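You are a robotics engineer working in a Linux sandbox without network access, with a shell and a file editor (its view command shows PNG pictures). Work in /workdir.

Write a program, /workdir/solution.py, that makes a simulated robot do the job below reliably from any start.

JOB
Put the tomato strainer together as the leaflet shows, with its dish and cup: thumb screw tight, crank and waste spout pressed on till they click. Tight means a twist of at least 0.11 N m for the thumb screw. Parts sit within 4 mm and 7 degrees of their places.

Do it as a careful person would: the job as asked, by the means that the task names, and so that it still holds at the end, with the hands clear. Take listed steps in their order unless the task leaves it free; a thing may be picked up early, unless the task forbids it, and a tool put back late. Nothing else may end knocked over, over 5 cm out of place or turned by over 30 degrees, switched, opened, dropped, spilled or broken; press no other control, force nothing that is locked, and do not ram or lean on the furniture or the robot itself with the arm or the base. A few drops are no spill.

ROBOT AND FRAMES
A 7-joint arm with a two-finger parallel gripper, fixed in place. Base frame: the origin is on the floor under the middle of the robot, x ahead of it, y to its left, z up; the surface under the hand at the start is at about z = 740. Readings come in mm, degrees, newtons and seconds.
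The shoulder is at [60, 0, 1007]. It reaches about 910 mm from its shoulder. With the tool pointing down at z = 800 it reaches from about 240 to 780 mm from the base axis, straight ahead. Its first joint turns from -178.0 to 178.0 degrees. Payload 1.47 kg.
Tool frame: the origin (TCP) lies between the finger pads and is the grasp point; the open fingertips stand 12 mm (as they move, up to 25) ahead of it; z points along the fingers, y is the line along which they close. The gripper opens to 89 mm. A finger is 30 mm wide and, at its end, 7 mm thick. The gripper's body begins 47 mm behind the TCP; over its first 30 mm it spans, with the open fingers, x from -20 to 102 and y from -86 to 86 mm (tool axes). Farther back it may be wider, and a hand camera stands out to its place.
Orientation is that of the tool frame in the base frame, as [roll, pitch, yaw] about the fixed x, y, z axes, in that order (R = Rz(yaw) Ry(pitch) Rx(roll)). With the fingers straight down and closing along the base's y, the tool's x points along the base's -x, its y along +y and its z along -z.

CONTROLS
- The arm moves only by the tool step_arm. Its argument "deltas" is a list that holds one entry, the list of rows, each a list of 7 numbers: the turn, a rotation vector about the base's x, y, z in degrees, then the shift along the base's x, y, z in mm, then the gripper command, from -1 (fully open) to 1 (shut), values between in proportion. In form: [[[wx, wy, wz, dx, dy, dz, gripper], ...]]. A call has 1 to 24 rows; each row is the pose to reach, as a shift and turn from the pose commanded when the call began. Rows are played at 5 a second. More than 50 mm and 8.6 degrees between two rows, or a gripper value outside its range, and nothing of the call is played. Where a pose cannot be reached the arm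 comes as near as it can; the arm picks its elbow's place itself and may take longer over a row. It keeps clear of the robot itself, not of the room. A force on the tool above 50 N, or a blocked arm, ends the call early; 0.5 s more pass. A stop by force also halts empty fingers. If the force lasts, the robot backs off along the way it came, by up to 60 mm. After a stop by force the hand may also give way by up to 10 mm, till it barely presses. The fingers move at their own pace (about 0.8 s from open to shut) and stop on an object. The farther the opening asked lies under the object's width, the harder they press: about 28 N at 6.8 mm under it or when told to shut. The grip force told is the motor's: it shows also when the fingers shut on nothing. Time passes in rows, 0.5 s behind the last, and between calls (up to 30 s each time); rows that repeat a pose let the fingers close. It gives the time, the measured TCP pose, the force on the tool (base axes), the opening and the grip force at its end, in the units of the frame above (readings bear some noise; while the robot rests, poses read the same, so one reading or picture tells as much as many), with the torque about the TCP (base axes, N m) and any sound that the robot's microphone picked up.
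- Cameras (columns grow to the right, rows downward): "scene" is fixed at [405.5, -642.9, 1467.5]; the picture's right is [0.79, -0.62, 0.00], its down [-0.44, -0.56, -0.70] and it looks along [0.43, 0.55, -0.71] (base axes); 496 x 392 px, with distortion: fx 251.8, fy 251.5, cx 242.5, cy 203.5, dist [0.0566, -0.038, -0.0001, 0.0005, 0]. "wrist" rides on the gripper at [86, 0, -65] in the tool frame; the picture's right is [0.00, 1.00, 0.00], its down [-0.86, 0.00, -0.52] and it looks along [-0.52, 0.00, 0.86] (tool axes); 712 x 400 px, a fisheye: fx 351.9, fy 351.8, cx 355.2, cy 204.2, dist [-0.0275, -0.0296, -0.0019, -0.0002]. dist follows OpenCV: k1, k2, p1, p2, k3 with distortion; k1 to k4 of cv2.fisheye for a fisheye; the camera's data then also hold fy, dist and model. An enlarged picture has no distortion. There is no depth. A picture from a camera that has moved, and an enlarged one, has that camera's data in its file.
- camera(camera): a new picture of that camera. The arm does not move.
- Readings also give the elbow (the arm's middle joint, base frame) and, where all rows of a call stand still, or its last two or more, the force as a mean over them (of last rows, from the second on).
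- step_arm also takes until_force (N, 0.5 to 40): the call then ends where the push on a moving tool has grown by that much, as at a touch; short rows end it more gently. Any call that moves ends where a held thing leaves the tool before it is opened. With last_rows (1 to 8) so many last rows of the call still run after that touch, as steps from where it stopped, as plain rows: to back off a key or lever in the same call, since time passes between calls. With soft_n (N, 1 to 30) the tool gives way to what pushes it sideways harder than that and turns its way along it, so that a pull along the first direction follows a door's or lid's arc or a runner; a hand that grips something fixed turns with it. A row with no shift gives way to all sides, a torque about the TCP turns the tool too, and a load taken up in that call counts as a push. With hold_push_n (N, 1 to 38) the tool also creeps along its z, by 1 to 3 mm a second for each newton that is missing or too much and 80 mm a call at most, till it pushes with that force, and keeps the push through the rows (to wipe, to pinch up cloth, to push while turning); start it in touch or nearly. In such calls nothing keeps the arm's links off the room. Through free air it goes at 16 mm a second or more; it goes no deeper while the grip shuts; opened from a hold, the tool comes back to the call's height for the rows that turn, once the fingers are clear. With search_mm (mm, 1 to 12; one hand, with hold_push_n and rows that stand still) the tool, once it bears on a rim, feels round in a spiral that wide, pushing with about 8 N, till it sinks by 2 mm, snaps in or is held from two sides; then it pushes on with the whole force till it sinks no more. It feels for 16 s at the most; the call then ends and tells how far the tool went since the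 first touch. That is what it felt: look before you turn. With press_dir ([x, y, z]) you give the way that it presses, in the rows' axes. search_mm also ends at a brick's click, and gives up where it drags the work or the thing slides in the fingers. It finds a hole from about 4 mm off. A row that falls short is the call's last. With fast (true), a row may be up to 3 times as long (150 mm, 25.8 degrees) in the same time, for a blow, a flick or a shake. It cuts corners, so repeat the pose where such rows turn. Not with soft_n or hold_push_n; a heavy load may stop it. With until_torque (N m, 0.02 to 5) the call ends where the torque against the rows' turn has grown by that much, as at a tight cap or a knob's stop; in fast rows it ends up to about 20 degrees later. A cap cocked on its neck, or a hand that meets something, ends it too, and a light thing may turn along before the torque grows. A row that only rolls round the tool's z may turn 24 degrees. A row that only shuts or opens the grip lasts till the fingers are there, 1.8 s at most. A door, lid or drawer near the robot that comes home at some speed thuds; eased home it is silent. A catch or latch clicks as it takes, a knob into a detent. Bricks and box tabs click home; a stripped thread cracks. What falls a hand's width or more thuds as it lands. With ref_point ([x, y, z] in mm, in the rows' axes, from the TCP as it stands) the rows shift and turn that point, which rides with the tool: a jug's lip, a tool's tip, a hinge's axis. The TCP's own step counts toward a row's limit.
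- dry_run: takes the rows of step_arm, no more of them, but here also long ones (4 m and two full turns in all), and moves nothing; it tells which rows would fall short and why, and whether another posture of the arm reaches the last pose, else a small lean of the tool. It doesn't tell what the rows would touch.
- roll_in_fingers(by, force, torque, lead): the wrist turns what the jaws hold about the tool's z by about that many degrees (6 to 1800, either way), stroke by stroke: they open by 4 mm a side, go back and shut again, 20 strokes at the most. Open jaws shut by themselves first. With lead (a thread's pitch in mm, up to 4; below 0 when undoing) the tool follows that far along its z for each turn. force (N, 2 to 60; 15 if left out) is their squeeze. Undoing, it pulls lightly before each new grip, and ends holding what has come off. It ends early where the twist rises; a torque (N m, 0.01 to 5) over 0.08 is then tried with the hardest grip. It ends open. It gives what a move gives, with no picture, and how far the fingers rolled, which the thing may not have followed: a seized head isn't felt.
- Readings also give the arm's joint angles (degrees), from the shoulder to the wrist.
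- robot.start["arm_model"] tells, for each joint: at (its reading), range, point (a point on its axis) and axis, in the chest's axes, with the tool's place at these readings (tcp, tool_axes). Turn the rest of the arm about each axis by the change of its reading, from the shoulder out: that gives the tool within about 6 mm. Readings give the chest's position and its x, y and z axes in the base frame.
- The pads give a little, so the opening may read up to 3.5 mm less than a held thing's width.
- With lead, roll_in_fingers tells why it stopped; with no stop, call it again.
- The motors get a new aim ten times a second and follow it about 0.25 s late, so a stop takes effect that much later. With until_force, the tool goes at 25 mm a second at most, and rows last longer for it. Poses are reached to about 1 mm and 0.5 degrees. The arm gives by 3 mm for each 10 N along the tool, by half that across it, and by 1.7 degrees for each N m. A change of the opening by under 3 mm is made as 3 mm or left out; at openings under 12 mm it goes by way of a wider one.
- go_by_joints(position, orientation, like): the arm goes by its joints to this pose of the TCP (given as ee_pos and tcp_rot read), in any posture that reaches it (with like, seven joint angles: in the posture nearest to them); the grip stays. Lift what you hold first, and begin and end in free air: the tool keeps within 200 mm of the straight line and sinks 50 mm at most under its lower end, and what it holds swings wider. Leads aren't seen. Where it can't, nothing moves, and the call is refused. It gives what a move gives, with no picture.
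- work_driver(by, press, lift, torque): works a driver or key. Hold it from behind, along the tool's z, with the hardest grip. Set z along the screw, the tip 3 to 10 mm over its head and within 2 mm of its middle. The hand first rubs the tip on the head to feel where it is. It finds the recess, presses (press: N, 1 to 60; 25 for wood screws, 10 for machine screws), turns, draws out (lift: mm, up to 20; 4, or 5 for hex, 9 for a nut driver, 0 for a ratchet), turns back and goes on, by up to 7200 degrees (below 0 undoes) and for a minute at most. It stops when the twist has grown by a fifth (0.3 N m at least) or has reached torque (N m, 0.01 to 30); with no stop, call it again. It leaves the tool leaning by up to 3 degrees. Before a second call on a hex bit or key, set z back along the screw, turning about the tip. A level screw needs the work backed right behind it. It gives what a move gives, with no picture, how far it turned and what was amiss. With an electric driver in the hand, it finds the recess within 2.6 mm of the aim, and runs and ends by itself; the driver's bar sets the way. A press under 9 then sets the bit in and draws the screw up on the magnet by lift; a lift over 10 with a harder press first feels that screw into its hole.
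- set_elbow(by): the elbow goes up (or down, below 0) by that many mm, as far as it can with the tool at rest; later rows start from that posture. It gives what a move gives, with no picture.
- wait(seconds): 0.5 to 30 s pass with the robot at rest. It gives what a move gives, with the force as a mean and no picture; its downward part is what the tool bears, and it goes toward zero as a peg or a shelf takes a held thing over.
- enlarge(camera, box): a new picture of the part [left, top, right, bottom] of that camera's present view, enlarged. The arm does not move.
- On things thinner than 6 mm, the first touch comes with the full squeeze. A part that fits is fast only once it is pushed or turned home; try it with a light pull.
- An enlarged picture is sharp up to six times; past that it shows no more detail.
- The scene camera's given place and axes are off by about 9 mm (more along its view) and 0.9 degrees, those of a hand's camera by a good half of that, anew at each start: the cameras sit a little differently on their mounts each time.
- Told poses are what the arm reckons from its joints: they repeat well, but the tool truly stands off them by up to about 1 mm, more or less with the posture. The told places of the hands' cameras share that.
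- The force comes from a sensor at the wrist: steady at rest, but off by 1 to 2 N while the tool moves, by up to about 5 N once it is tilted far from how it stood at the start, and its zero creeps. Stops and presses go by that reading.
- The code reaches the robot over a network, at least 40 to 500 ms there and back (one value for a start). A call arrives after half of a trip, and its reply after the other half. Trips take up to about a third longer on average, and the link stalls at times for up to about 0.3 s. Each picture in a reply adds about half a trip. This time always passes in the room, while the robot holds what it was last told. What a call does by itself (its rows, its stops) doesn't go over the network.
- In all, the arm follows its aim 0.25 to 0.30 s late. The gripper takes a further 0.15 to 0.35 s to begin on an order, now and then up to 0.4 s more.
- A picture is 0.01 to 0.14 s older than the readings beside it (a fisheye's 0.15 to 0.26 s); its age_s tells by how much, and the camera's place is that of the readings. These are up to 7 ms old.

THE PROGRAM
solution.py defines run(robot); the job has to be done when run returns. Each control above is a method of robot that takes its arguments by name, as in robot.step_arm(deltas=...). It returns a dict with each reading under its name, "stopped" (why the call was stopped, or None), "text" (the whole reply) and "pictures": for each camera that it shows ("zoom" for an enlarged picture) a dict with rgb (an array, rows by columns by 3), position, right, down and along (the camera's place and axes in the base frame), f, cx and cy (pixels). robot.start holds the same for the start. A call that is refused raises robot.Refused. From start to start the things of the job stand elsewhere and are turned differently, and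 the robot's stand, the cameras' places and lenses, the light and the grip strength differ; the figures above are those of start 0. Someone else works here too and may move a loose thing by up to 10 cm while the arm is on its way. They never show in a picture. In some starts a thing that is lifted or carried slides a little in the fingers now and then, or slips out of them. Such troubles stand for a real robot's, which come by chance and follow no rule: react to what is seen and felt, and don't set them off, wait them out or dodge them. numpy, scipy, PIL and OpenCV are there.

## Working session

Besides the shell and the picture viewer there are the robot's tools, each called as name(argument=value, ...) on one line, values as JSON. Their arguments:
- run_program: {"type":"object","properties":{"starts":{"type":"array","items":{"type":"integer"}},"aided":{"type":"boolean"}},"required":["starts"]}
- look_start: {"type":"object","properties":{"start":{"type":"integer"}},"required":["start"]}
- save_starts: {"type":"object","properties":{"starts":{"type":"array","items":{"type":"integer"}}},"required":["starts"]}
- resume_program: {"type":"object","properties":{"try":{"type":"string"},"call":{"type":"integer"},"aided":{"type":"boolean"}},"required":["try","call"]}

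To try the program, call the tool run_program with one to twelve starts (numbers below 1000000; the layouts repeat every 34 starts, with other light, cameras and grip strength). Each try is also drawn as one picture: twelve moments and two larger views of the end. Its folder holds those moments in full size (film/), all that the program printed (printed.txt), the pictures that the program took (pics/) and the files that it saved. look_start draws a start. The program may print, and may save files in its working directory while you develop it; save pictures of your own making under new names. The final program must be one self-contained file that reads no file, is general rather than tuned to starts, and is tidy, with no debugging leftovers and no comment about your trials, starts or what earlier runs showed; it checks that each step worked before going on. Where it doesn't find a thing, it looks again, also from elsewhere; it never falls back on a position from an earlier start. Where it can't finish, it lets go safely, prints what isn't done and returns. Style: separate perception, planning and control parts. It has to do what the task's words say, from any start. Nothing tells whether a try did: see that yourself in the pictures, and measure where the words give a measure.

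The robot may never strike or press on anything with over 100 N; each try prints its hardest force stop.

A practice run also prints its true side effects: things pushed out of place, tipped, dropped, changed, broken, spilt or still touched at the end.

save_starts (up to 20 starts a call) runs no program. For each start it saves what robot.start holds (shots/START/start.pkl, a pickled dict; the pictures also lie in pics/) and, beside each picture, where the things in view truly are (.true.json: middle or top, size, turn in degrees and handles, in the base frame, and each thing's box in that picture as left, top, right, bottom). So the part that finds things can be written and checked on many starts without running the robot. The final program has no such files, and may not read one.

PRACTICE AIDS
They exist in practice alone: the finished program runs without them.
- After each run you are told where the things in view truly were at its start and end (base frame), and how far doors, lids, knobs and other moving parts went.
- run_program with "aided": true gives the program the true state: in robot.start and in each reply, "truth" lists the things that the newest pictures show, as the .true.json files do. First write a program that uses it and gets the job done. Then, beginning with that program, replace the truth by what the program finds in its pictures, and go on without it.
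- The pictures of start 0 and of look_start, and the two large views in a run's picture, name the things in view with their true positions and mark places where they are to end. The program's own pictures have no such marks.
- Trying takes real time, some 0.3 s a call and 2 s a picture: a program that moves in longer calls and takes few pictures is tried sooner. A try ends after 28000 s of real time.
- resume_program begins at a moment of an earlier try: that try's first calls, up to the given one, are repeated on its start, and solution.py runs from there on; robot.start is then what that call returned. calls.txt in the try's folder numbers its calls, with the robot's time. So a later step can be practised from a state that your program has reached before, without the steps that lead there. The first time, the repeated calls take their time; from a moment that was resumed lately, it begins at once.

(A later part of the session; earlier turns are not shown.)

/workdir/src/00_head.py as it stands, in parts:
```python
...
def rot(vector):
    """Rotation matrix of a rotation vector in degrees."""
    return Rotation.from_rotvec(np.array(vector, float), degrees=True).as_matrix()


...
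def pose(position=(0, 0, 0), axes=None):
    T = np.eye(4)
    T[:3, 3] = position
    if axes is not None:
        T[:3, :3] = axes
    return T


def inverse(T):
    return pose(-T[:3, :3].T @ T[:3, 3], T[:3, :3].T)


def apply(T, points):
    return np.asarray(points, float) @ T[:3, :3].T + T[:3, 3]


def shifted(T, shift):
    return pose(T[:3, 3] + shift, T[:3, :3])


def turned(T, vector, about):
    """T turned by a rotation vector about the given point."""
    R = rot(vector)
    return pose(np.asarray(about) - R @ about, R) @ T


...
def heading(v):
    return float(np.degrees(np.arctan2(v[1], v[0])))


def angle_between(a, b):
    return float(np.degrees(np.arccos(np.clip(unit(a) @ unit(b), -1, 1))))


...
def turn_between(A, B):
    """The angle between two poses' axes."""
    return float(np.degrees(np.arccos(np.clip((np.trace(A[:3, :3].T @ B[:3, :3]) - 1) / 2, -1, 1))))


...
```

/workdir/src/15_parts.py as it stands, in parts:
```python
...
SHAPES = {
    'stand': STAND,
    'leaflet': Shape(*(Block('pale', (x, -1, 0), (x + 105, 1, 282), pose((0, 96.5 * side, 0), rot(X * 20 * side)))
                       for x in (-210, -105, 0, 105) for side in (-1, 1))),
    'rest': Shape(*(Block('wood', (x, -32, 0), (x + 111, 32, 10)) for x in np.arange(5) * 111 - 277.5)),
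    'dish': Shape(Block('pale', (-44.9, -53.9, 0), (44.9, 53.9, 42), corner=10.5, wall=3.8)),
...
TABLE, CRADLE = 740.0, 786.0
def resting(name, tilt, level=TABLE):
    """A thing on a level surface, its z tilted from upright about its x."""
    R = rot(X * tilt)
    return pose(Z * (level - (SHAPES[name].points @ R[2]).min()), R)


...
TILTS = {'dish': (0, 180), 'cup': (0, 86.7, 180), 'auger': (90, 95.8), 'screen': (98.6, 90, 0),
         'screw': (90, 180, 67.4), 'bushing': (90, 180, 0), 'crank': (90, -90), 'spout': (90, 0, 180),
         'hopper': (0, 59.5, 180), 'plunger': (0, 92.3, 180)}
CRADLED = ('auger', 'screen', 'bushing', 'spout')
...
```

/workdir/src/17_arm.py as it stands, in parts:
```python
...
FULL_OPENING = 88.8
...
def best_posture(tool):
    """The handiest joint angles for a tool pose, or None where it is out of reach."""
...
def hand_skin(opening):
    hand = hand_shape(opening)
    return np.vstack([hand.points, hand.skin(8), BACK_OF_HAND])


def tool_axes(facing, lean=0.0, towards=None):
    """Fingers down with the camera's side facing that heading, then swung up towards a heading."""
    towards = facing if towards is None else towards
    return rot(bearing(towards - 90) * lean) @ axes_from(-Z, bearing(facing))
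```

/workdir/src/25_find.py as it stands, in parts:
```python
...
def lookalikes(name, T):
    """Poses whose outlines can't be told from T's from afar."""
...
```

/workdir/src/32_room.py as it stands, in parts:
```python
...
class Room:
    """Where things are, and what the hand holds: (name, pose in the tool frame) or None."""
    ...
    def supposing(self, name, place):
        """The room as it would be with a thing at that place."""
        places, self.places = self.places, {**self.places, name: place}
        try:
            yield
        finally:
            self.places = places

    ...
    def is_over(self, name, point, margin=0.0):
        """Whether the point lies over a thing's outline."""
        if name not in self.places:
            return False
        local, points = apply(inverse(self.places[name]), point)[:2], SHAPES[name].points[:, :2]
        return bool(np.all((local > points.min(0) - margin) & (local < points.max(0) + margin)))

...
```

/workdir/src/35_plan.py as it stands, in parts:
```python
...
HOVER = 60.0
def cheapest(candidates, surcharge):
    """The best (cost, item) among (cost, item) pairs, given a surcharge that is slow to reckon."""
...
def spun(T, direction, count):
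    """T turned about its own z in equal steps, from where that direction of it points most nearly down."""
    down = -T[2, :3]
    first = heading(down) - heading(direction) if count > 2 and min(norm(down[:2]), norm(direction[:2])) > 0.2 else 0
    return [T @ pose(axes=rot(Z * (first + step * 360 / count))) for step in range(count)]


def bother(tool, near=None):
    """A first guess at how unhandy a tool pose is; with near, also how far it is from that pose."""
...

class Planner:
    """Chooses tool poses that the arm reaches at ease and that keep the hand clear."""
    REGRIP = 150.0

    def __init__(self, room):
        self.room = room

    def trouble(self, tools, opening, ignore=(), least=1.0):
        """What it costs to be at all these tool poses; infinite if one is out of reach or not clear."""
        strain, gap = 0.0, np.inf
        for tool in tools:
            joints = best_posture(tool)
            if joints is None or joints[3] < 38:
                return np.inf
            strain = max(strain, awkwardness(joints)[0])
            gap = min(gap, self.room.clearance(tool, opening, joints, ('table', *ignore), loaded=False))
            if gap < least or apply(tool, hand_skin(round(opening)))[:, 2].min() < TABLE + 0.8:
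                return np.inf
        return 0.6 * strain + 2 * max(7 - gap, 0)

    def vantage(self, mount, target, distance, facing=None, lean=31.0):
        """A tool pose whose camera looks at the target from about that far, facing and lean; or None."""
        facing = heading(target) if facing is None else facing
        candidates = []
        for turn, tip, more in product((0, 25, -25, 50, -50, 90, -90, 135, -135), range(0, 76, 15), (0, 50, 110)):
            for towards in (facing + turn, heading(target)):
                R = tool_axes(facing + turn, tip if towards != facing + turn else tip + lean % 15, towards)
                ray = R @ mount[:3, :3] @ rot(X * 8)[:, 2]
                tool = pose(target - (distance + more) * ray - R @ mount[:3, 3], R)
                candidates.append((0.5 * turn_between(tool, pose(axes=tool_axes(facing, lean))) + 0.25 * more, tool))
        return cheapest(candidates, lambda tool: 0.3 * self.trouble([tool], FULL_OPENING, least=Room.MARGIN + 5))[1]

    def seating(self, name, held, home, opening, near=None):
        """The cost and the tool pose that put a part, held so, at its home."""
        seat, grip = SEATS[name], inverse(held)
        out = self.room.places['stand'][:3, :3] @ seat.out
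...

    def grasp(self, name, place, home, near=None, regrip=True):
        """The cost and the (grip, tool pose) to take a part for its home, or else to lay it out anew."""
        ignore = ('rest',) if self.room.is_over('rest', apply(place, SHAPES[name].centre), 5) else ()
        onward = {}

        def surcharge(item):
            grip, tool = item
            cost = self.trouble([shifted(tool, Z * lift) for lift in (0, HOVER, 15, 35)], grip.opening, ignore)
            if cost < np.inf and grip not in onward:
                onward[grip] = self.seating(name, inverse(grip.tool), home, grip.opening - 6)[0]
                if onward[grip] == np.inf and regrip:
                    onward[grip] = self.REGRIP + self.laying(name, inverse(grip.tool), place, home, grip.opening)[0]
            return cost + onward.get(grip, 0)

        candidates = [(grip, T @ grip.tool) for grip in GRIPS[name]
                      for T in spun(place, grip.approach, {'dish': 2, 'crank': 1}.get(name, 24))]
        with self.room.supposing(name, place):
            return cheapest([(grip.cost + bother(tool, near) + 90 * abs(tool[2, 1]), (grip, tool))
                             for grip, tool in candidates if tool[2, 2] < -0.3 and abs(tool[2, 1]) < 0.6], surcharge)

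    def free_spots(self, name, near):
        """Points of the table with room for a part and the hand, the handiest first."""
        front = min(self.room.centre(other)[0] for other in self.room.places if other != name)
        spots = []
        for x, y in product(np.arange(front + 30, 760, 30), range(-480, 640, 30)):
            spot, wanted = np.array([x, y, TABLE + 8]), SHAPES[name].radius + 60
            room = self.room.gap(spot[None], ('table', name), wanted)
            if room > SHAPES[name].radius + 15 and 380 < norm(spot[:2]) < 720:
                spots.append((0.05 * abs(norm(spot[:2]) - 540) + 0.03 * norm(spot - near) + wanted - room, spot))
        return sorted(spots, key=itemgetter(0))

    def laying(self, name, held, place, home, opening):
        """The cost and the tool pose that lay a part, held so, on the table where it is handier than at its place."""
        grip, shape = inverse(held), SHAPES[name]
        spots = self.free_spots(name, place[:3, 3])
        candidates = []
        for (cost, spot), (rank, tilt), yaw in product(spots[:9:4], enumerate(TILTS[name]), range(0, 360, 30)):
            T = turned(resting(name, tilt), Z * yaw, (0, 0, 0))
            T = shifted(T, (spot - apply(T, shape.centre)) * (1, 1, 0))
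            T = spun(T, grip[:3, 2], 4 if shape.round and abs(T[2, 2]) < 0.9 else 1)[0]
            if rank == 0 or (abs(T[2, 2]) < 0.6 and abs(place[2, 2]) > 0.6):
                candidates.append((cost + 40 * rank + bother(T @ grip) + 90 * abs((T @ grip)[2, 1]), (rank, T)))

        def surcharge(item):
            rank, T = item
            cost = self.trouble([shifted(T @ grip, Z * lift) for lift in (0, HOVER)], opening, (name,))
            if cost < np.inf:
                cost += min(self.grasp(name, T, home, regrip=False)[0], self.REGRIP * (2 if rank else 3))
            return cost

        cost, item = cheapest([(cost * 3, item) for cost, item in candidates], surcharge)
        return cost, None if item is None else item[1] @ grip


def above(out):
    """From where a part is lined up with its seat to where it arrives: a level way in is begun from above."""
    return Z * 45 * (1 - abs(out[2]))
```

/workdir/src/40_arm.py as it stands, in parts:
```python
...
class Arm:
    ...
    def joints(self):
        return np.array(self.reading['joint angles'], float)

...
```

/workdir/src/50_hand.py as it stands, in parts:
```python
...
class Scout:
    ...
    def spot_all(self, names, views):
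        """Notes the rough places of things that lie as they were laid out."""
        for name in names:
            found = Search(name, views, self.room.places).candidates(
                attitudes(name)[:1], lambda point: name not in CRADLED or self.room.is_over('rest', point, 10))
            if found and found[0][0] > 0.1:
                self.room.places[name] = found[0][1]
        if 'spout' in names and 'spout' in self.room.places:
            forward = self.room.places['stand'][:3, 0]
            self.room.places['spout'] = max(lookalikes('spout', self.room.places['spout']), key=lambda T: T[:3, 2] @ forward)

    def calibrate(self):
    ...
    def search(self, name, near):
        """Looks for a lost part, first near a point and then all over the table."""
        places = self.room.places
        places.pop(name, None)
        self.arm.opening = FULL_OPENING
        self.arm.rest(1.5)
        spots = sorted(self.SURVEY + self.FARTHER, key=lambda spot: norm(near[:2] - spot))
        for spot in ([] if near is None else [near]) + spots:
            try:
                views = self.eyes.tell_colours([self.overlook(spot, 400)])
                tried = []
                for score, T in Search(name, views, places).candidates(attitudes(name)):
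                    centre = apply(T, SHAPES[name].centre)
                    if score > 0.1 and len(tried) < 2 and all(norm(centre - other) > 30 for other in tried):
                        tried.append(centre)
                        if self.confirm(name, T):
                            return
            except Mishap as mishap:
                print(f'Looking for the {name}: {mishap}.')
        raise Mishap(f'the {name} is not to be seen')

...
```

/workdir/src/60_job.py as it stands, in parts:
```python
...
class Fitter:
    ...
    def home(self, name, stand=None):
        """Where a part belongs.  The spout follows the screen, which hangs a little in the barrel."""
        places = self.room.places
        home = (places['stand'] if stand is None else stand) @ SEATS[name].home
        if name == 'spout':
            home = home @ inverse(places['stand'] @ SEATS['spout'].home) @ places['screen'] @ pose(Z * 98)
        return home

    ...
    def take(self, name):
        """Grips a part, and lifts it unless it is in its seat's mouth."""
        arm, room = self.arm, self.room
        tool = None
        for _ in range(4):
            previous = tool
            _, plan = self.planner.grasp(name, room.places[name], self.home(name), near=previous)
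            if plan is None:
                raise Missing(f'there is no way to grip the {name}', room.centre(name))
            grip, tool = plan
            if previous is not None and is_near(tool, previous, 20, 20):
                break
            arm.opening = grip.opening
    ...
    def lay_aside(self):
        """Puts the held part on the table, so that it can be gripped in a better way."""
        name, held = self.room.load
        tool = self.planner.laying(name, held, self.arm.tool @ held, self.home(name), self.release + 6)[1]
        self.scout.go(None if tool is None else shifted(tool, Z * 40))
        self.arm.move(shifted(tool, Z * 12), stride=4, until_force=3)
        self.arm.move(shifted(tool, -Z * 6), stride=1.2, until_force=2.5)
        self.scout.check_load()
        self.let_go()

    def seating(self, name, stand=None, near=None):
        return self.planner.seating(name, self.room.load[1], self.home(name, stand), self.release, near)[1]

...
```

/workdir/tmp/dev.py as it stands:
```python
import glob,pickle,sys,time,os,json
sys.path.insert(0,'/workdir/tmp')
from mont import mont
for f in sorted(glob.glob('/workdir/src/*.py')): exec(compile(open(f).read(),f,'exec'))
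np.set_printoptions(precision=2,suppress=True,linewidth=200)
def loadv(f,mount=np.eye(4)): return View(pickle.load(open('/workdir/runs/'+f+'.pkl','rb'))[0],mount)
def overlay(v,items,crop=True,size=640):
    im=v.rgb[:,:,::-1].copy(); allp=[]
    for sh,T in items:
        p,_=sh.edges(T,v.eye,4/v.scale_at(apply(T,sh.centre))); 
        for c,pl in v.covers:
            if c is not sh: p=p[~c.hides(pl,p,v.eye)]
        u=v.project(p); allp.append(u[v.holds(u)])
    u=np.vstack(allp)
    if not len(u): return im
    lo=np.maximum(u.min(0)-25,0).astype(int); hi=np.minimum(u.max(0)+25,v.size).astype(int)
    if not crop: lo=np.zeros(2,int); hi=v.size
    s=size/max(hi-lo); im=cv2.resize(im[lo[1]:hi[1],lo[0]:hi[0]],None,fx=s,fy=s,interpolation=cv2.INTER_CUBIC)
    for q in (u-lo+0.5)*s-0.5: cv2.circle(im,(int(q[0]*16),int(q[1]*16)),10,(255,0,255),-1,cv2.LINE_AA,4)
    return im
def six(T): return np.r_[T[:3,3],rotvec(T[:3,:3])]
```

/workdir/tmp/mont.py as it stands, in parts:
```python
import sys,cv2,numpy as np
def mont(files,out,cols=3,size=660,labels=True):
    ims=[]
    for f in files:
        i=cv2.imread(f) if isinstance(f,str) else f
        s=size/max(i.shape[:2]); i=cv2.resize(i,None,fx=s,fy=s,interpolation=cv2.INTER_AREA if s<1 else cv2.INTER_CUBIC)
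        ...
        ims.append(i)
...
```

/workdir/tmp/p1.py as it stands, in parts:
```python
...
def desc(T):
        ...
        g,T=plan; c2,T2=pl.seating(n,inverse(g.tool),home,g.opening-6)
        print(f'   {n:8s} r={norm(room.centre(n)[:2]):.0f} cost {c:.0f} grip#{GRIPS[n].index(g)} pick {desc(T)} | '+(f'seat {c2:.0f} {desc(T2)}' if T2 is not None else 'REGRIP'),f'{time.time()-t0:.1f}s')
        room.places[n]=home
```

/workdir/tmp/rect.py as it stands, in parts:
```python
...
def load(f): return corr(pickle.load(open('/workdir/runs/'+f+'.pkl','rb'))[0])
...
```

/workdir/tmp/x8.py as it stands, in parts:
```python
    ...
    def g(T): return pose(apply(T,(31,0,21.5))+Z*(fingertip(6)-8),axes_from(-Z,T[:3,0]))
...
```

View /workdir/start0/pics/000_scene.png

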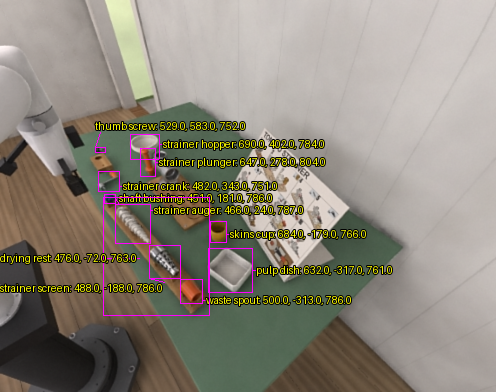

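```bash
cd /workdir && ls shots | head -30; ls shots/0 shots/0/pics; python3 - <<'E'
import json,glob
for s in range(20):
    f=glob.glob(f'shots/{s}/**/*scene*.true.json',recursive=True)
    d=json.load(open(f[0]))
    if s==0: print(json.dumps(d)[:2500])
E
ls runs/009_start0 runs/018_start1; cat tmp/f1.py
```

```text
0
1
10
11
12
13
14
15
16
17
18
19
2
3
4
5
6
7
8
9
shots/0:
pics
start.pkl

shots/0/pics:
000_scene.json
000_scene.png
000_scene.true.json
000_wrist.json
000_wrist.png
000_wrist.true.json
{"time_s": 0.0, "things": [{"name": "pulp dish", "centre": [632.0, -317.0, 761.0], "size": [90.0, 108.0, 42.0], "yaw": -166.0, "tilt": 0, "foot_top_z": [740.0, 782.0], "box": [208, 248, 252, 292]}, {"name": "skins cup", "centre": [684.0, -179.0, 766.0], "size": [56.0, 55.0, 52.0], "yaw": 142.0, "tilt": 0, "foot_top_z": [740.0, 792.0], "box": [210, 221, 226, 242]}, {"name": "strainer auger", "centre": [466.0, 24.0, 787.0], "size": [38.0, 38.0, 227.0], "yaw": -84.0, "tilt": 90, "foot_top_z": [768.0, 806.0], "box": [115, 204, 150, 243]}, {"name": "strainer screen", "centre": [488.0, -188.0, 786.0], "size": [50.0, 50.0, 110.0], "yaw": -84.0, "tilt": 90, "foot_top_z": [761.0, 811.0], "box": [149, 245, 180, 278]}, {"name": "shaft bushing", "centre": [451.0, 181.0, 786.0], "size": [32.0, 32.0, 21.0], "yaw": -84.0, "tilt": 90, "foot_top_z": [770.0, 802.0], "box": [104, 194, 115, 203]}, {"name": "strainer hopper", "centre": [690.0, 402.0, 784.0], "size": [117.0, 117.0, 88.0], "yaw": 4.0, "tilt": 0, "foot_top_z": [740.0, 828.0], "box": [130, 134, 159, 159]}, {"name": "strainer plunger", "centre": [647.0, 278.0, 804.0], "size": [39.0, 39.0, 129.0], "yaw": 173.0, "tilt": 0, "foot_top_z": [740.0, 869.0], "box": [140, 148, 155, 176]}, {"name": "thumb screw", "centre": [529.0, 583.0, 752.0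], "size": [25.0, 25.0, 38.0], "yaw": -28.0, "tilt": 90, "foot_top_z": [740.0, 765.0], "box": [95, 147, 105, 152]}, {"name": "strainer crank", "centre": [482.0, 343.0, 751.0], "size": [90.0, 22.0, 72.0], "yaw": -173.0, "tilt": 90, "foot_top_z": [740.0, 762.0], "box": [98, 171, 119, 191]}, {"name": "waste spout", "centre": [500.0, -313.0, 786.0], "size": [36.0, 36.0, 50.0], "yaw": -111.0, "tilt": 90, "foot_top_z": [768.0, 804.0], "box": [180, 279, 202, 303]}, {"name": "drying rest", "centre": [476.0, -72.0, 763.0], "size": [555.0, 64.0, 46.0], "yaw": -84.0, "tilt": 0, "foot_top_z": [740.0, 786.0], "box": [103, 197, 209, 315]}]}
runs/009_start0:
calls.txt
film
film.png
pics
printed.txt
solution.py
survey.pkl

runs/018_start1:
at_screw.state
auger.state
bushing.state
cal.pkl
calls.txt
crank.state
crank_front.state
film
film.png
log.txt
o01_auger.png
o02_held_auger.png
o03_held_auger.png
o04_auger.png
o05_screen.png
o06_held_screen.png
o07_stand.png
o08_held_screen.png
o09_held_screen.png
o10_screen.png
o11_screw.png
o12_held_screw.png
o13_stand.png
o14_held_screw.png
o15_held_screw.png
o16_screw.png
o17_screw.png
o18_screw.png
o19_bushing.png
o20_held_bushing.png
o21_stand.png
o22_held_bushing.png
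o23_held_bushing.png
o24_bushing.png
o25_crank.png
o26_held_crank.png
o27_stand.png
o28_held_crank.png
o29_held_crank.png
o30_crank.png
o31_spout.png
o32_held_spout.png
o33_held_spout.png
o34_screen.png
o35_held_spout.png
o36_spout.png
o37_plunger.png
o38_held_plunger.png
pics
printed.txt
screen.state
screw_stood.state
solution.py
spout.state
spout_front.state
tight.state
from dev import *
MOUNT0=pose((86.3,0,-64.6),axes_from((-.5166,0,.8562),Y))
NM={'pulp dish':'dish','skins cup':'cup','strainer auger':'auger','strainer screen':'screen','shaft bushing':'bushing','strainer hopper':'hopper','strainer plunger':'plunger','thumb screw':'screw','strainer crank':'crank','waste spout':'spout'}
ims=[]
for s in map(int,sys.argv[1:]):
    d=pickle.load(open(f'/workdir/runs/009_start{s}/survey.pkl','rb'))
    tone=table_tone([p for p,_,_ in d[:3]]); hand=hand_shape(88.8)
    views=[View(p,t,MOUNT0) for p,t,_ in d]
    for v in views: v.colours=colour_map(v,tone,hand)
    truth={NM[t['name']]:t for _,_,tr in d for t in tr if t['name'] in NM}
    known={}; line=f'{s}: '; t0=time.time()
    for n in ('stand','leaflet','rest','block','hopper','dish','cup','auger','screen','plunger','spout','crank','bushing','screw'):
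        t1=time.time()
        sc,T=Search(n,views,known).best(usual_attitudes(n))
        if n=='stand':
            T,m=fit_stand_and_mount(T,MOUNT0,views,reaches=(12,8,5,3,2,2)); print('   ',six(T),six(inverse(MOUNT0)@m))
        if T is not None: known[n]=T
        e=norm(apply(T,SHAPES[n].centre)-truth[n]['centre']) if n in truth and T is not None else -1
        line+=f'{n[:5]} {sc:.2f}'+(f'/{e:.0f}' if e>=0 else '')+' '
    print(line,f'{time.time()-t0:.0f}s')
    for v in views[1:3]: ims.append(overlay(v,[(SHAPES[n],T) for n,T in known.items()],crop=False,size=800))
mont(ims[:6],'/workdir/tmp/m.png',2,800)
```

```bash
cd /workdir && python3 - <<'E'
import json,glob
NM={'pulp dish':'dish','skins cup':'cup','strainer auger':'aug','strainer screen':'scr','shaft bushing':'bush','strainer hopper':'hop','strainer plunger':'plu','thumb screw':'screw','strainer crank':'crank','waste spout':'spout','drying rest':'rest'}
for s in range(20):
    T={}
    for f in glob.glob(f'shots/{s}/pics/*.true.json'):
        for t in json.load(open(f))['things']: T[NM.get(t['name'],t['name'])]=t
    print(s,' '.join(f"{n}({t['centre'][0]:.0f},{t['centre'][1]:.0f}"+(f",z{t['centre'][2]:.0f},{t['yaw']:.0f}/{t['tilt']}" if n in('screw','crank') else f",{t['yaw']:.0f}" if n in('rest','spout','dish') else '')+')' for n,t in T.items() if n not in('aug','scr','bush')))
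E
python3 tmp/mont.py 2 712 runs/009_start0/pics/*wrist*.png; ls runs/009_start0/pics
```

```text
0 dish(632,-317,-166) cup(684,-179) hop(690,402) plu(647,278) screw(529,583,z752,-28/90) crank(482,343,z751,-173/90) spout(500,-313,-111) rest(476,-72,-84)
1 dish(576,-297,93) cup(706,-237) hop(847,288) plu(650,327) screw(530,590,z752,23/90) crank(487,284,z751,-175/90) spout(462,-297,-117) rest(466,-55,-91)
2 dish(599,-318,87) cup(457,-328) hop(739,200) plu(754,434) screw(687,327,z752,-67/90) crank(555,432,z751,179/90) spout(461,-200,-119) rest(471,42,-92)
3 dish(537,-316,-171) cup(656,27) hop(715,408) plu(574,368) screw(534,543,z752,-147/90) crank(478,346,z751,-165/90) spout(357,-265,-117)
4 dish(590,-169,41) cup(770,188) hop(752,476) plu(451,639) screw(583,385,z752,13/90) crank(463,337,z751,166/90) spout(461,-277,-115) rest(456,-34,-89)
5 dish(709,-252,-30) cup(624,-59) hop(761,419) plu(516,456) screw(628,539,z752,173/90) crank(424,422,z751,161/90) spout(470,-179,-118) rest(475,64,-91)
6 dish(575,-250,-116) cup(597,-386) hop(720,319) plu(459,578) screw(531,188,z752,20/90) crank(561,295,z751,173/90) spout(441,-333,-114) peg block(450,422)
7 dish(647,-261,-136) cup(527,-444) hop(764,126) plu(666,270) screw(646,412,z752,-148/90) crank(489,292,z751,161/90) spout(484,-339,-116) peg block(500,422) rest(481,-97,-89)
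8 dish(654,-94,39) cup(727,122) hop(762,413) plu(642,470) screw(562,648,z752,144/90) crank(466,425,z751,170/90) spout(496,-173,-114)
9 dish(570,-246,-171) cup(566,-94) hop(673,246) plu(525,551) screw(551,451,z752,-69/90) crank(508,359,z751,149/90) spout(362,-290,-121) rest(380,-48,-94)
10 dish(485,-432,163) cup(507,-213) hop(694,387) plu(569,303) screw(498,562,z752,89/90) crank(393,298,z751,-159/90) spout(371,-313,-115)
11 dish(639,-362,97) cup(565,-114) hop(805,356) plu(559,488) screw(842,141,z752,80/90) crank(522,237,z751,-174/90) spout(461,-364,-119) rest(472,-121,-93)
12 dish(631,-186,-17) cup(547,-353) hop(658,208) plu(624,418) screw(419,664,z752,-164/90) crank(419,379,z751,166/90) spout(431,-202,-108)
13 dish(609,-225,-85) cup(672,-110) hop(628,544) plu(405,641) screw(400,743,z752,-55/90) crank(451,476,z751,-159/90) spout(411,-114,-120)
14 dish(644,-404,-7) cup(585,-266) hop(681,171) plu(708,294) screw(503,205,z752,72/90) crank(400,194,z751,-163/90) spout(387,-439,-119) peg block(400,372)
15 dish(611,-227,132) cup(550,-97) hop(660,361) plu(434,576) screw(495,496,z752,171/90) crank(510,336,z751,-173/90) spout(413,-272,-116)
16 dish(616,-338,175) cup(508,-298) hop(658,279) plu(524,314) screw(492,399,z752,-29/90) crank(384,288,z751,169/90) spout(399,-317,-118) peg block(400,472)
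17 dish(621,-132,-9) cup(683,-322) hop(814,411) plu(464,423) screw(644,339,z752,149/90) crank(512,313,z751,172/90) spout(514,-296,-113)
18 dish(556,-249,171) cup(568,-47) hop(637,643) plu(740,406) screw(516,366,z752,0/90) crank(509,454,z751,-156/90) spout(361,-247,-124) rest(392,-7,-97)
19 dish(635,-181,25) cup(675,191) hop(705,535) plu(544,617) screw(499,427,z752,-177/90) crank(386,340,z751,167/90) spout(422,-251,-114) peg block(400,522)
000_scene.json
000_scene.png
000_wrist.json
000_wrist.png
008_wrist.json
008_wrist.png
017_wrist.json
017_wrist.png
020_wrist.json
020_wrist.png
024_wrist.json
024_wrist.png
```

View /workdir/tmp/m.png

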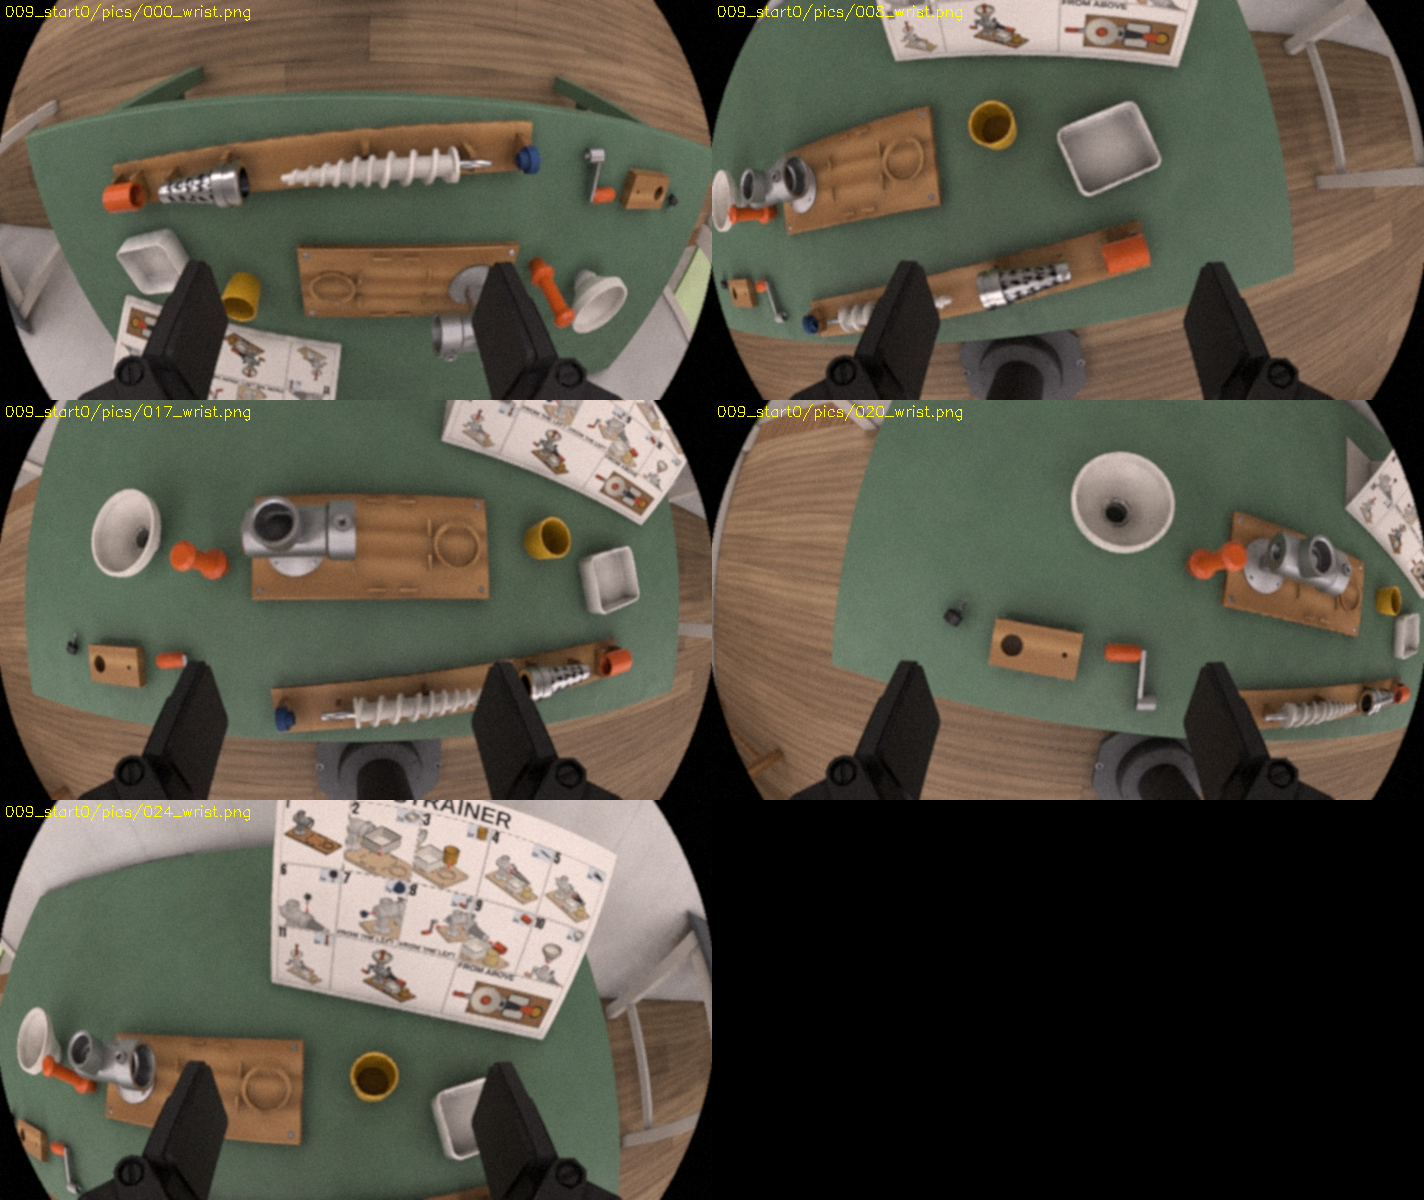

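```bash
cd /workdir && python3 - <<'E'
import re
def sub(f,a,b):
    s=open(f).read(); assert s.count(a)==1,(f,a,s.count(a)); open(f,'w').write(s.replace(a,b))
sub('src/15_parts.py',"'crank': (90, -90)","'crank': (-90, 90)")
s=open('src/35_plan.py').read()
i=s.index('    def vantage('); j=s.index('    def seating(')
s=s[:i]+'''    def vantage(self, mount, target, distance, facing=None, lean=31.0):
        """A tool pose whose camera looks at the target from about that far, facing and lean; or None."""
        facing = heading(target) if facing is None else facing
        wanted = tool_axes(facing, lean)
        attitudes = [tool_axes(facing + turn, tip, towards)
                     for turn in (0, 25, -25, 50, -50, 90, -90, 135, -135)
                     for tip in (0, 15, 30, 45, 60, 75) for towards in (None, heading(target))]
        candidates = []
        for R, more in product([wanted] + attitudes, (0, 50, 110)):
            ray = R @ mount[:3, :3] @ rot(X * 8)[:, 2]
            tool = pose(target - (distance + more) * ray - R @ mount[:3, 3], R)
            candidates.append((0.5 * turn_between(R, wanted) + 0.25 * more, tool))
        return cheapest(candidates, lambda tool: 0.3 * self.trouble([tool], FULL_OPENING, least=Room.MARGIN + 5))[1]

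'''+s[j:]
i=s.index('    def grasp('); j=s.index('    def free_spots(')
s=s[:i]+'''    def onward(self, name, grip, home):
        """What it costs to seat a part with this grip."""
        if grip not in self.seat_costs:
            self.seat_costs[grip] = self.seating(name, inverse(grip.tool), home, grip.opening - 6)[0]
        return self.seat_costs[grip]

    def grasp(self, name, place, home, near=None, regrip=True):
        """The cost and the (grip, tool pose) to take a part for its home, or else to lay it out anew."""
        ignore = ('rest',) if self.room.is_over('rest', apply(place, SHAPES[name].centre), 5) else ()

        def surcharge(item):
            grip, tool = item
            if self.seat_costs.get(grip) == np.inf and not regrip:
                return np.inf
            cost = self.trouble([shifted(tool, Z * lift) for lift in (0, HOVER, 15, 35)], grip.opening, ignore)
            if cost == np.inf or self.onward(name, grip, home) < np.inf:
                return cost + self.seat_costs.get(grip, 0)
            ways = ways_to_lay(name, grip.tool, grip.opening) if regrip else []
            return cost + self.REGRIP + min((way[0] for way in ways), default=np.inf)

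        candidates = [(grip, T @ grip.tool) for grip in GRIPS[name]
                      for T in spun(place, grip.approach, {'dish': 2, 'crank': 1}.get(name, 24))]
        with self.room.supposing(name, place):
            return cheapest([(grip.cost + bother(tool, near) + 90 * abs(tool[2, 1]), (grip, tool))
                             for grip, tool in candidates if comes_from_above(tool)], surcharge)

'''+s[j:]
i=s.index('    def laying('); j=s.index('def above(')
s=s[:i]+'''    def laying(self, name, held, near, home, opening):
        """The tool pose that lays a part, held so, on the table where it is handy; or None."""
        grip, spots, candidates = inverse(held), self.free_spots(name, near), []
        for (cost, spot), (unhandy, way), yaw in product(spots[:7:6], ways_to_lay(name, grip, opening), range(0, 360, 30)):
            T = turned(way, Z * yaw, (0, 0, 0))
            T = shifted(T, (spot - apply(T, SHAPES[name].centre)) * (1, 1, 0))
            candidates.append((cost + unhandy + 3 * bother(T @ grip), T))

        def surcharge(T):
            cost = self.trouble([shifted(T @ grip, Z * lift) for lift in (0, HOVER)], opening, (name,))
            return cost if cost == np.inf else cost + min(self.grasp(name, T, home, regrip=False)[0], self.REGRIP)

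        T = cheapest(candidates, surcharge)[1]
        return None if T is None else T @ grip


'''+s[j:]
s=s.replace('''class Planner:''','''def comes_from_above(tool):
    return tool[2, 2] < -0.3 and abs(tool[2, 1]) < 0.6


def clears_table(tool, opening):
    return apply(tool, hand_skin(round(opening)))[:, 2].min() > TABLE + 0.8


def ways_to_lay(name, grip, opening):
    """Costs and poses in which the hand, at that pose in a part's frame, can leave the part on the table."""
    ways = []
    for rank, tilt in enumerate(TILTS[name]):
        T = spun(resting(name, tilt), grip[:3, 2], 4 if SHAPES[name].round and tilt % 180 else 1)[0]
        if comes_from_above(T @ grip) and clears_table(T @ grip, opening):
            ways.append((50 * rank + 0.3 * angle_between((T @ grip)[:3, 2], -Z), T))
    return ways


def above(out):
    """From where a part is lined up with its seat to where it arrives: a level way in is begun from above."""
    return Z * 45 * (1 - abs(out[2]))


class Planner:''')
s=s[:s.rindex('def above(')]
s=s.replace("        self.room = room\n","        self.room = room\n        self.seat_costs = {}\n")
s=s.replace("if gap < least or apply(tool, hand_skin(round(opening)))[:, 2].min() < TABLE + 0.8:","if gap < least:")
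s=s.replace("""            joints = best_posture(tool)
            if joints is None or joints[3] < 38:""","""            joints = best_posture(tool) if clears_table(tool, opening) else None
            if joints is None or joints[3] < 38:""")
s=s.replace("attitudes = [tool_axes","others = [tool_axes").replace("""                     for turn in (0, 25, -25, 50, -50, 90, -90, 135, -135)
                     for tip""","""                  for turn in (0, 25, -25, 50, -50, 90, -90, 135, -135)
                  for tip""").replace("[wanted] + attitudes","[wanted] + others")
open('src/35_plan.py','w').write(s)
sub('src/50_hand.py','''                self.room.places[name] = found[0][1]
        if 'spout' in names and 'spout' in self.room.places:
            forward = self.room.places['stand'][:3, 0]
            self.room.places['spout'] = max(lookalikes('spout', self.room.places['spout']), key=lambda T: T[:3, 2] @ forward)
''','''                self.room.places[name] = found[0][1]
                if name in CRADLED:
                    way = (self.room.places['stand'] @ SEATS[name].home)[:3, 2]
                    self.room.places[name] = max(lookalikes(name, found[0][1]), key=lambda T: T[:3, 2] @ way)
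''')
sub('src/50_hand.py',"for spot in ([] if near is None else [near]) + spots:","for spot in [near] + spots:")
sub('src/60_job.py',"tool = self.planner.laying(name, held, self.arm.tool @ held, self.home(name), self.release + 6)[1]","tool = self.planner.laying(name, held, self.arm.tool[:3, 3], self.home(name), self.release + 6)")
sub('src/60_job.py',"        tool = None\n        for _ in range(4):","        self.planner.seat_costs.clear()\n        tool = None\n        for _ in range(4):")
E
rm tmp/lay*.pkl; python3 - <<'E'
s=open('/workdir/tmp/p1.py').read()
s=s.replace("""else 'REGRIP'),f'{time.time()-t0:.1f}s')""","""else 'REGRIP'),f'{time.time()-t0:.1f}s')
        if T2 is None:
            t0=time.time(); L=pl.laying(n,inverse(g.tool),T[:3,3],home,g.opening); P=L@inverse(g.tool); c,(g,T)=pl.grasp(n,P,home)
            print('       lay',L[:3,3],desc(L),'z',P[:3,2],f'then cost {c:.0f} grip#{GRIPS[n].index(g)} {desc(T)} {time.time()-t0:.1f}s')""")
open('/workdir/tmp/p1.py','w').write(s)
E
(timeout 550 python3 tmp/p1.py 0 1 2 > tmp/o1.txt 2>&1 &  timeout 550 python3 tmp/p1.py 3 4 5 > tmp/o2.txt 2>&1; wait); cat tmp/o1.txt tmp/o2.txt
```

```text
start 0 [670. 170. 740.]
   dish     r=709 cost 10 grip#6 pick lean 0>0 face -76 | seat 0 lean 0>0 face 0 0.2s
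   cup      r=711 cost 4 grip#0 pick lean 0>0 face -19 | seat 3 lean 0>0 face -60 0.5s
   auger    r=473 cost 26 grip#0 pick lean 0>-130 face -85 | seat 8 lean 0>0 face -90 0.3s
   screen   r=526 cost 12 grip#0 pick lean 0>-129 face -84 | seat 8 lean 0>0 face -90 0.2s
   screw    r=798 cost 156 grip#13 pick lean 15>60 face 60 | REGRIP 1.1s
       lay [ 668.73 -180.    765.81] lean 0>105 face -30 z [0.5  0.87 0.  ] then cost 27 grip#4 lean 15>-120 face 60 3.2s
   bushing  r=498 cost 19 grip#0 pick lean 0>-32 face 34 | seat 18 lean 15>0 face 90 0.3s
   crank    r=602 cost 25 grip#10 pick lean 0>97 face 7 | seat 21 lean 60>0 face 0 0.3s
   spout    r=593 cost 12 grip#0 pick lean 0>-131 face -86 | seat 8 lean 0>0 face -90 0.2s
   hopper   r=807 cost 19 grip#5 pick lean 20>54 face 54 | seat 4 lean 20>15 face 15 1.0s
   plunger  r=711 cost 24 grip#2 pick lean 20>-21 face -21 | seat 5 lean 20>15 face 15 1.6s
start 1 [670. 170. 740.]
   dish     r=648 cost 8 grip#6 pick lean 0>0 face 3 | seat 0 lean 0>0 face 0 0.2s
   cup      r=744 cost 6 grip#1 pick lean 0>0 face 4 | seat 3 lean 0>0 face -60 0.5s
   auger    r=469 cost 22 grip#0 pick lean 0>-136 face -91 | seat 8 lean 0>0 face -90 0.2s
   screen   r=495 cost 18 grip#0 pick lean 0>-135 face -90 | seat 8 lean 0>0 face -90 0.2s
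   screw    r=795 cost 31 grip#4 pick lean 15>24 face 204 | seat 14 lean 75>15 face 15 1.1s
   bushing  r=511 cost 22 grip#0 pick lean 0>32 face 77 | seat 16 lean 0>-180 face 90 0.2s
   crank    r=565 cost 20 grip#10 pick lean 0>96 face 6 | seat 15 lean 75>0 face 0 0.3s
   spout    r=550 cost 12 grip#0 pick lean 0>-137 face -92 | seat 8 lean 0>0 face -90 0.1s
   hopper   r=897 cost 34 grip#9 pick lean 35>39 face 39 | seat 7 lean 35>15 face 15 1.3s
   plunger  r=728 cost 14 grip#2 pick lean 20>18 face 18 | seat 5 lean 20>15 face 15 1.2s
start 2 [620. 220. 740.]
   dish     r=677 cost 11 grip#6 pick lean 0>0 face -3 | seat 2 lean 0>0 face 0 0.2s
   cup      r=560 cost 6 grip#0 pick lean 0>0 face -56 | seat 5 lean 0>0 face 60 0.7s
   auger    r=494 cost 24 grip#0 pick lean 0>-138 face -93 | seat 9 lean 0>0 face -90 0.3s
   screen   r=468 cost 17 grip#0 pick lean 0>-136 face -91 | seat 7 lean 0>0 face -90 0.2s
   screw    r=764 cost 37 grip#4 pick lean 15>-62 face 118 | seat 12 lean 75>15 face 15 1.1s
   bushing  r=568 cost 19 grip#0 pick lean 0>64 face 109 | seat 15 lean 0>-180 face 90 0.2s
   crank    r=705 cost 16 grip#10 pick lean 0>88 face -2 | seat 11 lean 0>-180 face 0 0.1s
   spout    r=501 cost 12 grip#0 pick lean 0>-139 face -94 | seat 8 lean 0>0 face -90 0.1s
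   hopper   r=769 cost 8 grip#0 pick lean 0>0 face -30 | seat 2 lean 0>0 face 0 0.3s
   plunger  r=873 cost 29 grip#4 pick lean 35>36 face 36 | seat 12 lean 35>-30 face -30 0.8s
start 3 [520. 220. 740.]
   dish     r=626 cost 11 grip#1 pick lean 0>0 face 9 | seat 7 lean 0>0 face -90 0.4s
   cup      r=661 cost 6 grip#1 pick lean 0>0 face 15 | seat 5 lean 0>0 face -75 0.9s
   auger    r=373 cost 23 grip#0 pick lean 0>-136 face -91 | seat 12 lean 0>0 face -90 0.4s
   screen   r=392 cost 16 grip#0 pick lean 0>-138 face -93 | seat 10 lean 0>0 face -90 0.3s
   screw    r=765 cost 167 grip#8 pick lean 20>30 face 30 | REGRIP 1.3s
       lay [486.47 485.54 770.13] lean 20>30 face 30 z [0.87 0.5  0.  ] then cost 30 grip#6 lean 0>32 face 30 3.6s
   bushing  r=436 cost 23 grip#0 pick lean 0>36 face 81 | seat 14 lean 0>-180 face 90 0.3s
   crank    r=594 cost 59 grip#16 pick lean 40>16 face 16 | seat 33 lean 90>0 face 0 0.4s
   spout    r=451 cost 29 grip#0 pick lean 0>-137 face -92 | seat 10 lean 0>0 face -90 0.4s
   hopper   r=825 cost 21 grip#5 pick lean 20>45 face 45 | seat 5 lean 20>30 face 30 0.9s
   plunger  r=686 cost 3 grip#1 pick lean 0>0 face 28 | seat 2 lean 0>0 face 30 0.3s
start 4 [620. 220. 740.]
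   dish     r=609 cost 11 grip#6 pick lean 0>0 face -48 | seat 2 lean 0>0 face 0 0.2s
   cup      r=787 cost 18 grip#2 pick lean 20>15 face 15 | seat 10 lean 20>-60 face -60 1.2s
   auger    r=450 cost 21 grip#0 pick lean 0>-133 face -88 | seat 9 lean 0>0 face -90 0.3s
   screen   r=476 cost 28 grip#0 pick lean 0>-133 face -88 | seat 7 lean 0>0 face -90 0.2s
   screw    r=694 cost 29 grip#4 pick lean 15>9 face 189 | seat 12 lean 75>15 face 15 2.2s
   bushing  r=493 cost 18 grip#0 pick lean 0>39 face 84 | seat 15 lean 0>-180 face 90 0.2s
   crank    r=564 cost 16 grip#10 pick lean 0>78 face -12 | seat 11 lean 0>-180 face 0 0.2s
   spout    r=534 cost 12 grip#0 pick lean 0>-133 face -88 | seat 8 lean 0>0 face -90 0.1s
   hopper   r=885 cost 35 grip#6 pick lean 35>14 face 14 | seat 11 lean 35>30 face 30 1.4s
   plunger  r=776 cost 16 grip#2 pick lean 20>51 face 51 | seat 5 lean 20>15 face 15 0.5s
start 5 [620. 270. 740.]
   dish     r=755 cost 12 grip#0 pick lean 0>0 face -30 | seat 9 lean 0>0 face -90 0.3s
   cup      r=627 cost 7 grip#0 pick lean 0>0 face 21 | seat 5 lean 0>0 face 90 0.9s
   auger    r=498 cost 21 grip#0 pick lean 0>-136 face -91 | seat 8 lean 0>0 face -90 0.2s
   screen   r=473 cost 24 grip#0 pick lean 0>-134 face -89 | seat 9 lean 0>0 face -90 0.2s
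   screw    r=825 cost 167 grip#14 pick lean 30>77 face 77 | REGRIP 0.6s
       lay [610.07 -90.   768.31] lean 0>-141 face -0 z [ 0. -1.  0.] then cost 27 grip#4 lean 15>90 face -90 4.5s
   bushing  r=572 cost 20 grip#0 pick lean 0>62 face 107 | seat 15 lean 0>-180 face 90 0.2s
   crank    r=593 cost 23 grip#10 pick lean 0>71 face -19 | seat 18 lean 75>0 face 0 0.4s
   spout    r=503 cost 17 grip#0 pick lean 0>-135 face -90 | seat 8 lean 0>0 face -90 0.1s
   hopper   r=870 cost 29 grip#6 pick lean 35>25 face 25 | seat 8 lean 35>15 face 15 1.3s
   plunger  r=685 cost 15 grip#2 pick lean 20>45 face 45 | seat 6 lean 20>30 face 30 1.4s
```

```bash
cd /workdir && grep -n "state\|calls" tmp/xlib.py | head -20; head -5 runs/018_start1/calls.txt; tail -3 runs/018_start1/calls.txt; tail -25 runs/018_start1/printed.txt | cut -c1-220
```

```text
14:    def __init__(s,robot,state=None):
23:        if state:
24:            d=pickle.load(open('/workdir/runs/'+state+'.state','rb'))
31:        pickle.dump(dict(lens=e.lens,mount=e.mount,told=e.told_mount,tone=e.tone,places=s.room.places,load=s.room.load,opening=s.arm.opening),open(name+'.state','wb'))
1 3.9 s go_by_joints
2 5.0 s wait
3 5.2 s camera
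4 7.4 s step_arm
5 8.5 s wait
245 390.8 s wait
246 392.0 s wait
247 392.1 s enlarge
in stand [144.4   -2.22 111.24  67.99  71.1   70.73]
SAVED spout clock 372.7
Traceback (most recent call last):
  File "solution.py", line 1079, in pick
    a=s.arm; G=grasp(s.room.places[n]); s.go(G@pose((0,0,-hover)))
                                        ~~~~^^^^^^^^^^^^^^^^^^^^^^
  File "solution.py", line 1030, in go
    if way is None: raise RuntimeError(f'no route {six(T)} {s.room.clearance(T,s.arm.gap)} {s.room.clearance(s.arm.tool,s.arm.gap)}')
                    ^^^^^^^^^^^^^^^^^^^^^^^^^^^^^^^^^^^^^^^^^^^^^^^^^^^^^^^^^^^^^^^^^^^^^^^^^^^^^^^^^^^^^^^^^^^^^^^^^^^^^^^^^^^^^^^^^
RuntimeError: no route [866.26 235.05 906.89 177.59  29.33   0.  ] -40.0 23.09994445943608
FAILED do_hopper
look plunger at [651.38 329.63 804.49] moved [1.61 1.3  0.24] ang 0.1 agree 0.96
down st [-160.6  -18.6  134.1] [-179.9, -0.4, 26.8] F [-0.1, -0.1, 0.1] T [0.01, -0.01, 0.0] gap 56.2 0.1 
grip st [-160.6  -18.6  134.1] [-179.9, -0.3, 26.8] F [-0.2, -0.1, 0.2] T [0.03, 0.0, 0.01] gap 31.2 27.0 
lifted st [-160.5  -19.1  244.4] [-179.9, -0.3, 26.8] F [0.1, -0.1, -0.4] T [0.01, 0.01, -0.01] gap 31.2 26.6 
inhand plunger change [ 0.47 -0.58 -0.47 -0.45 -0.19  0.06] agree 0.88
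Traceback (most recent call last):
  File "solution.py", line 1223, in do_plunger
    L.go(shifted(T,Z*110)); tidy(L); H=L.inhand(); T=L.spin_to('plunger',S@pose((0,0,138.8)),tool_axes(15))
    ~~~~^^^^^^^^^^^^^^^^^^
  File "solution.py", line 1030, in go
    if way is None: raise RuntimeError(f'no route {six(T)} {s.room.clearance(T,s.arm.gap)} {s.room.clearance(s.arm.tool,s.arm.gap)}')
                    ^^^^^^^^^^^^^^^^^^^^^^^^^^^^^^^^^^^^^^^^^^^^^^^^^^^^^^^^^^^^^^^^^^^^^^^^^^^^^^^^^^^^^^^^^^^^^^^^^^^^^^^^^^^^^^^^^
RuntimeError: no route [ 669.72  169.45 1122.56 -177.87  -23.46   -0.82] -40.0 40.0
FAILED do_plunger
```

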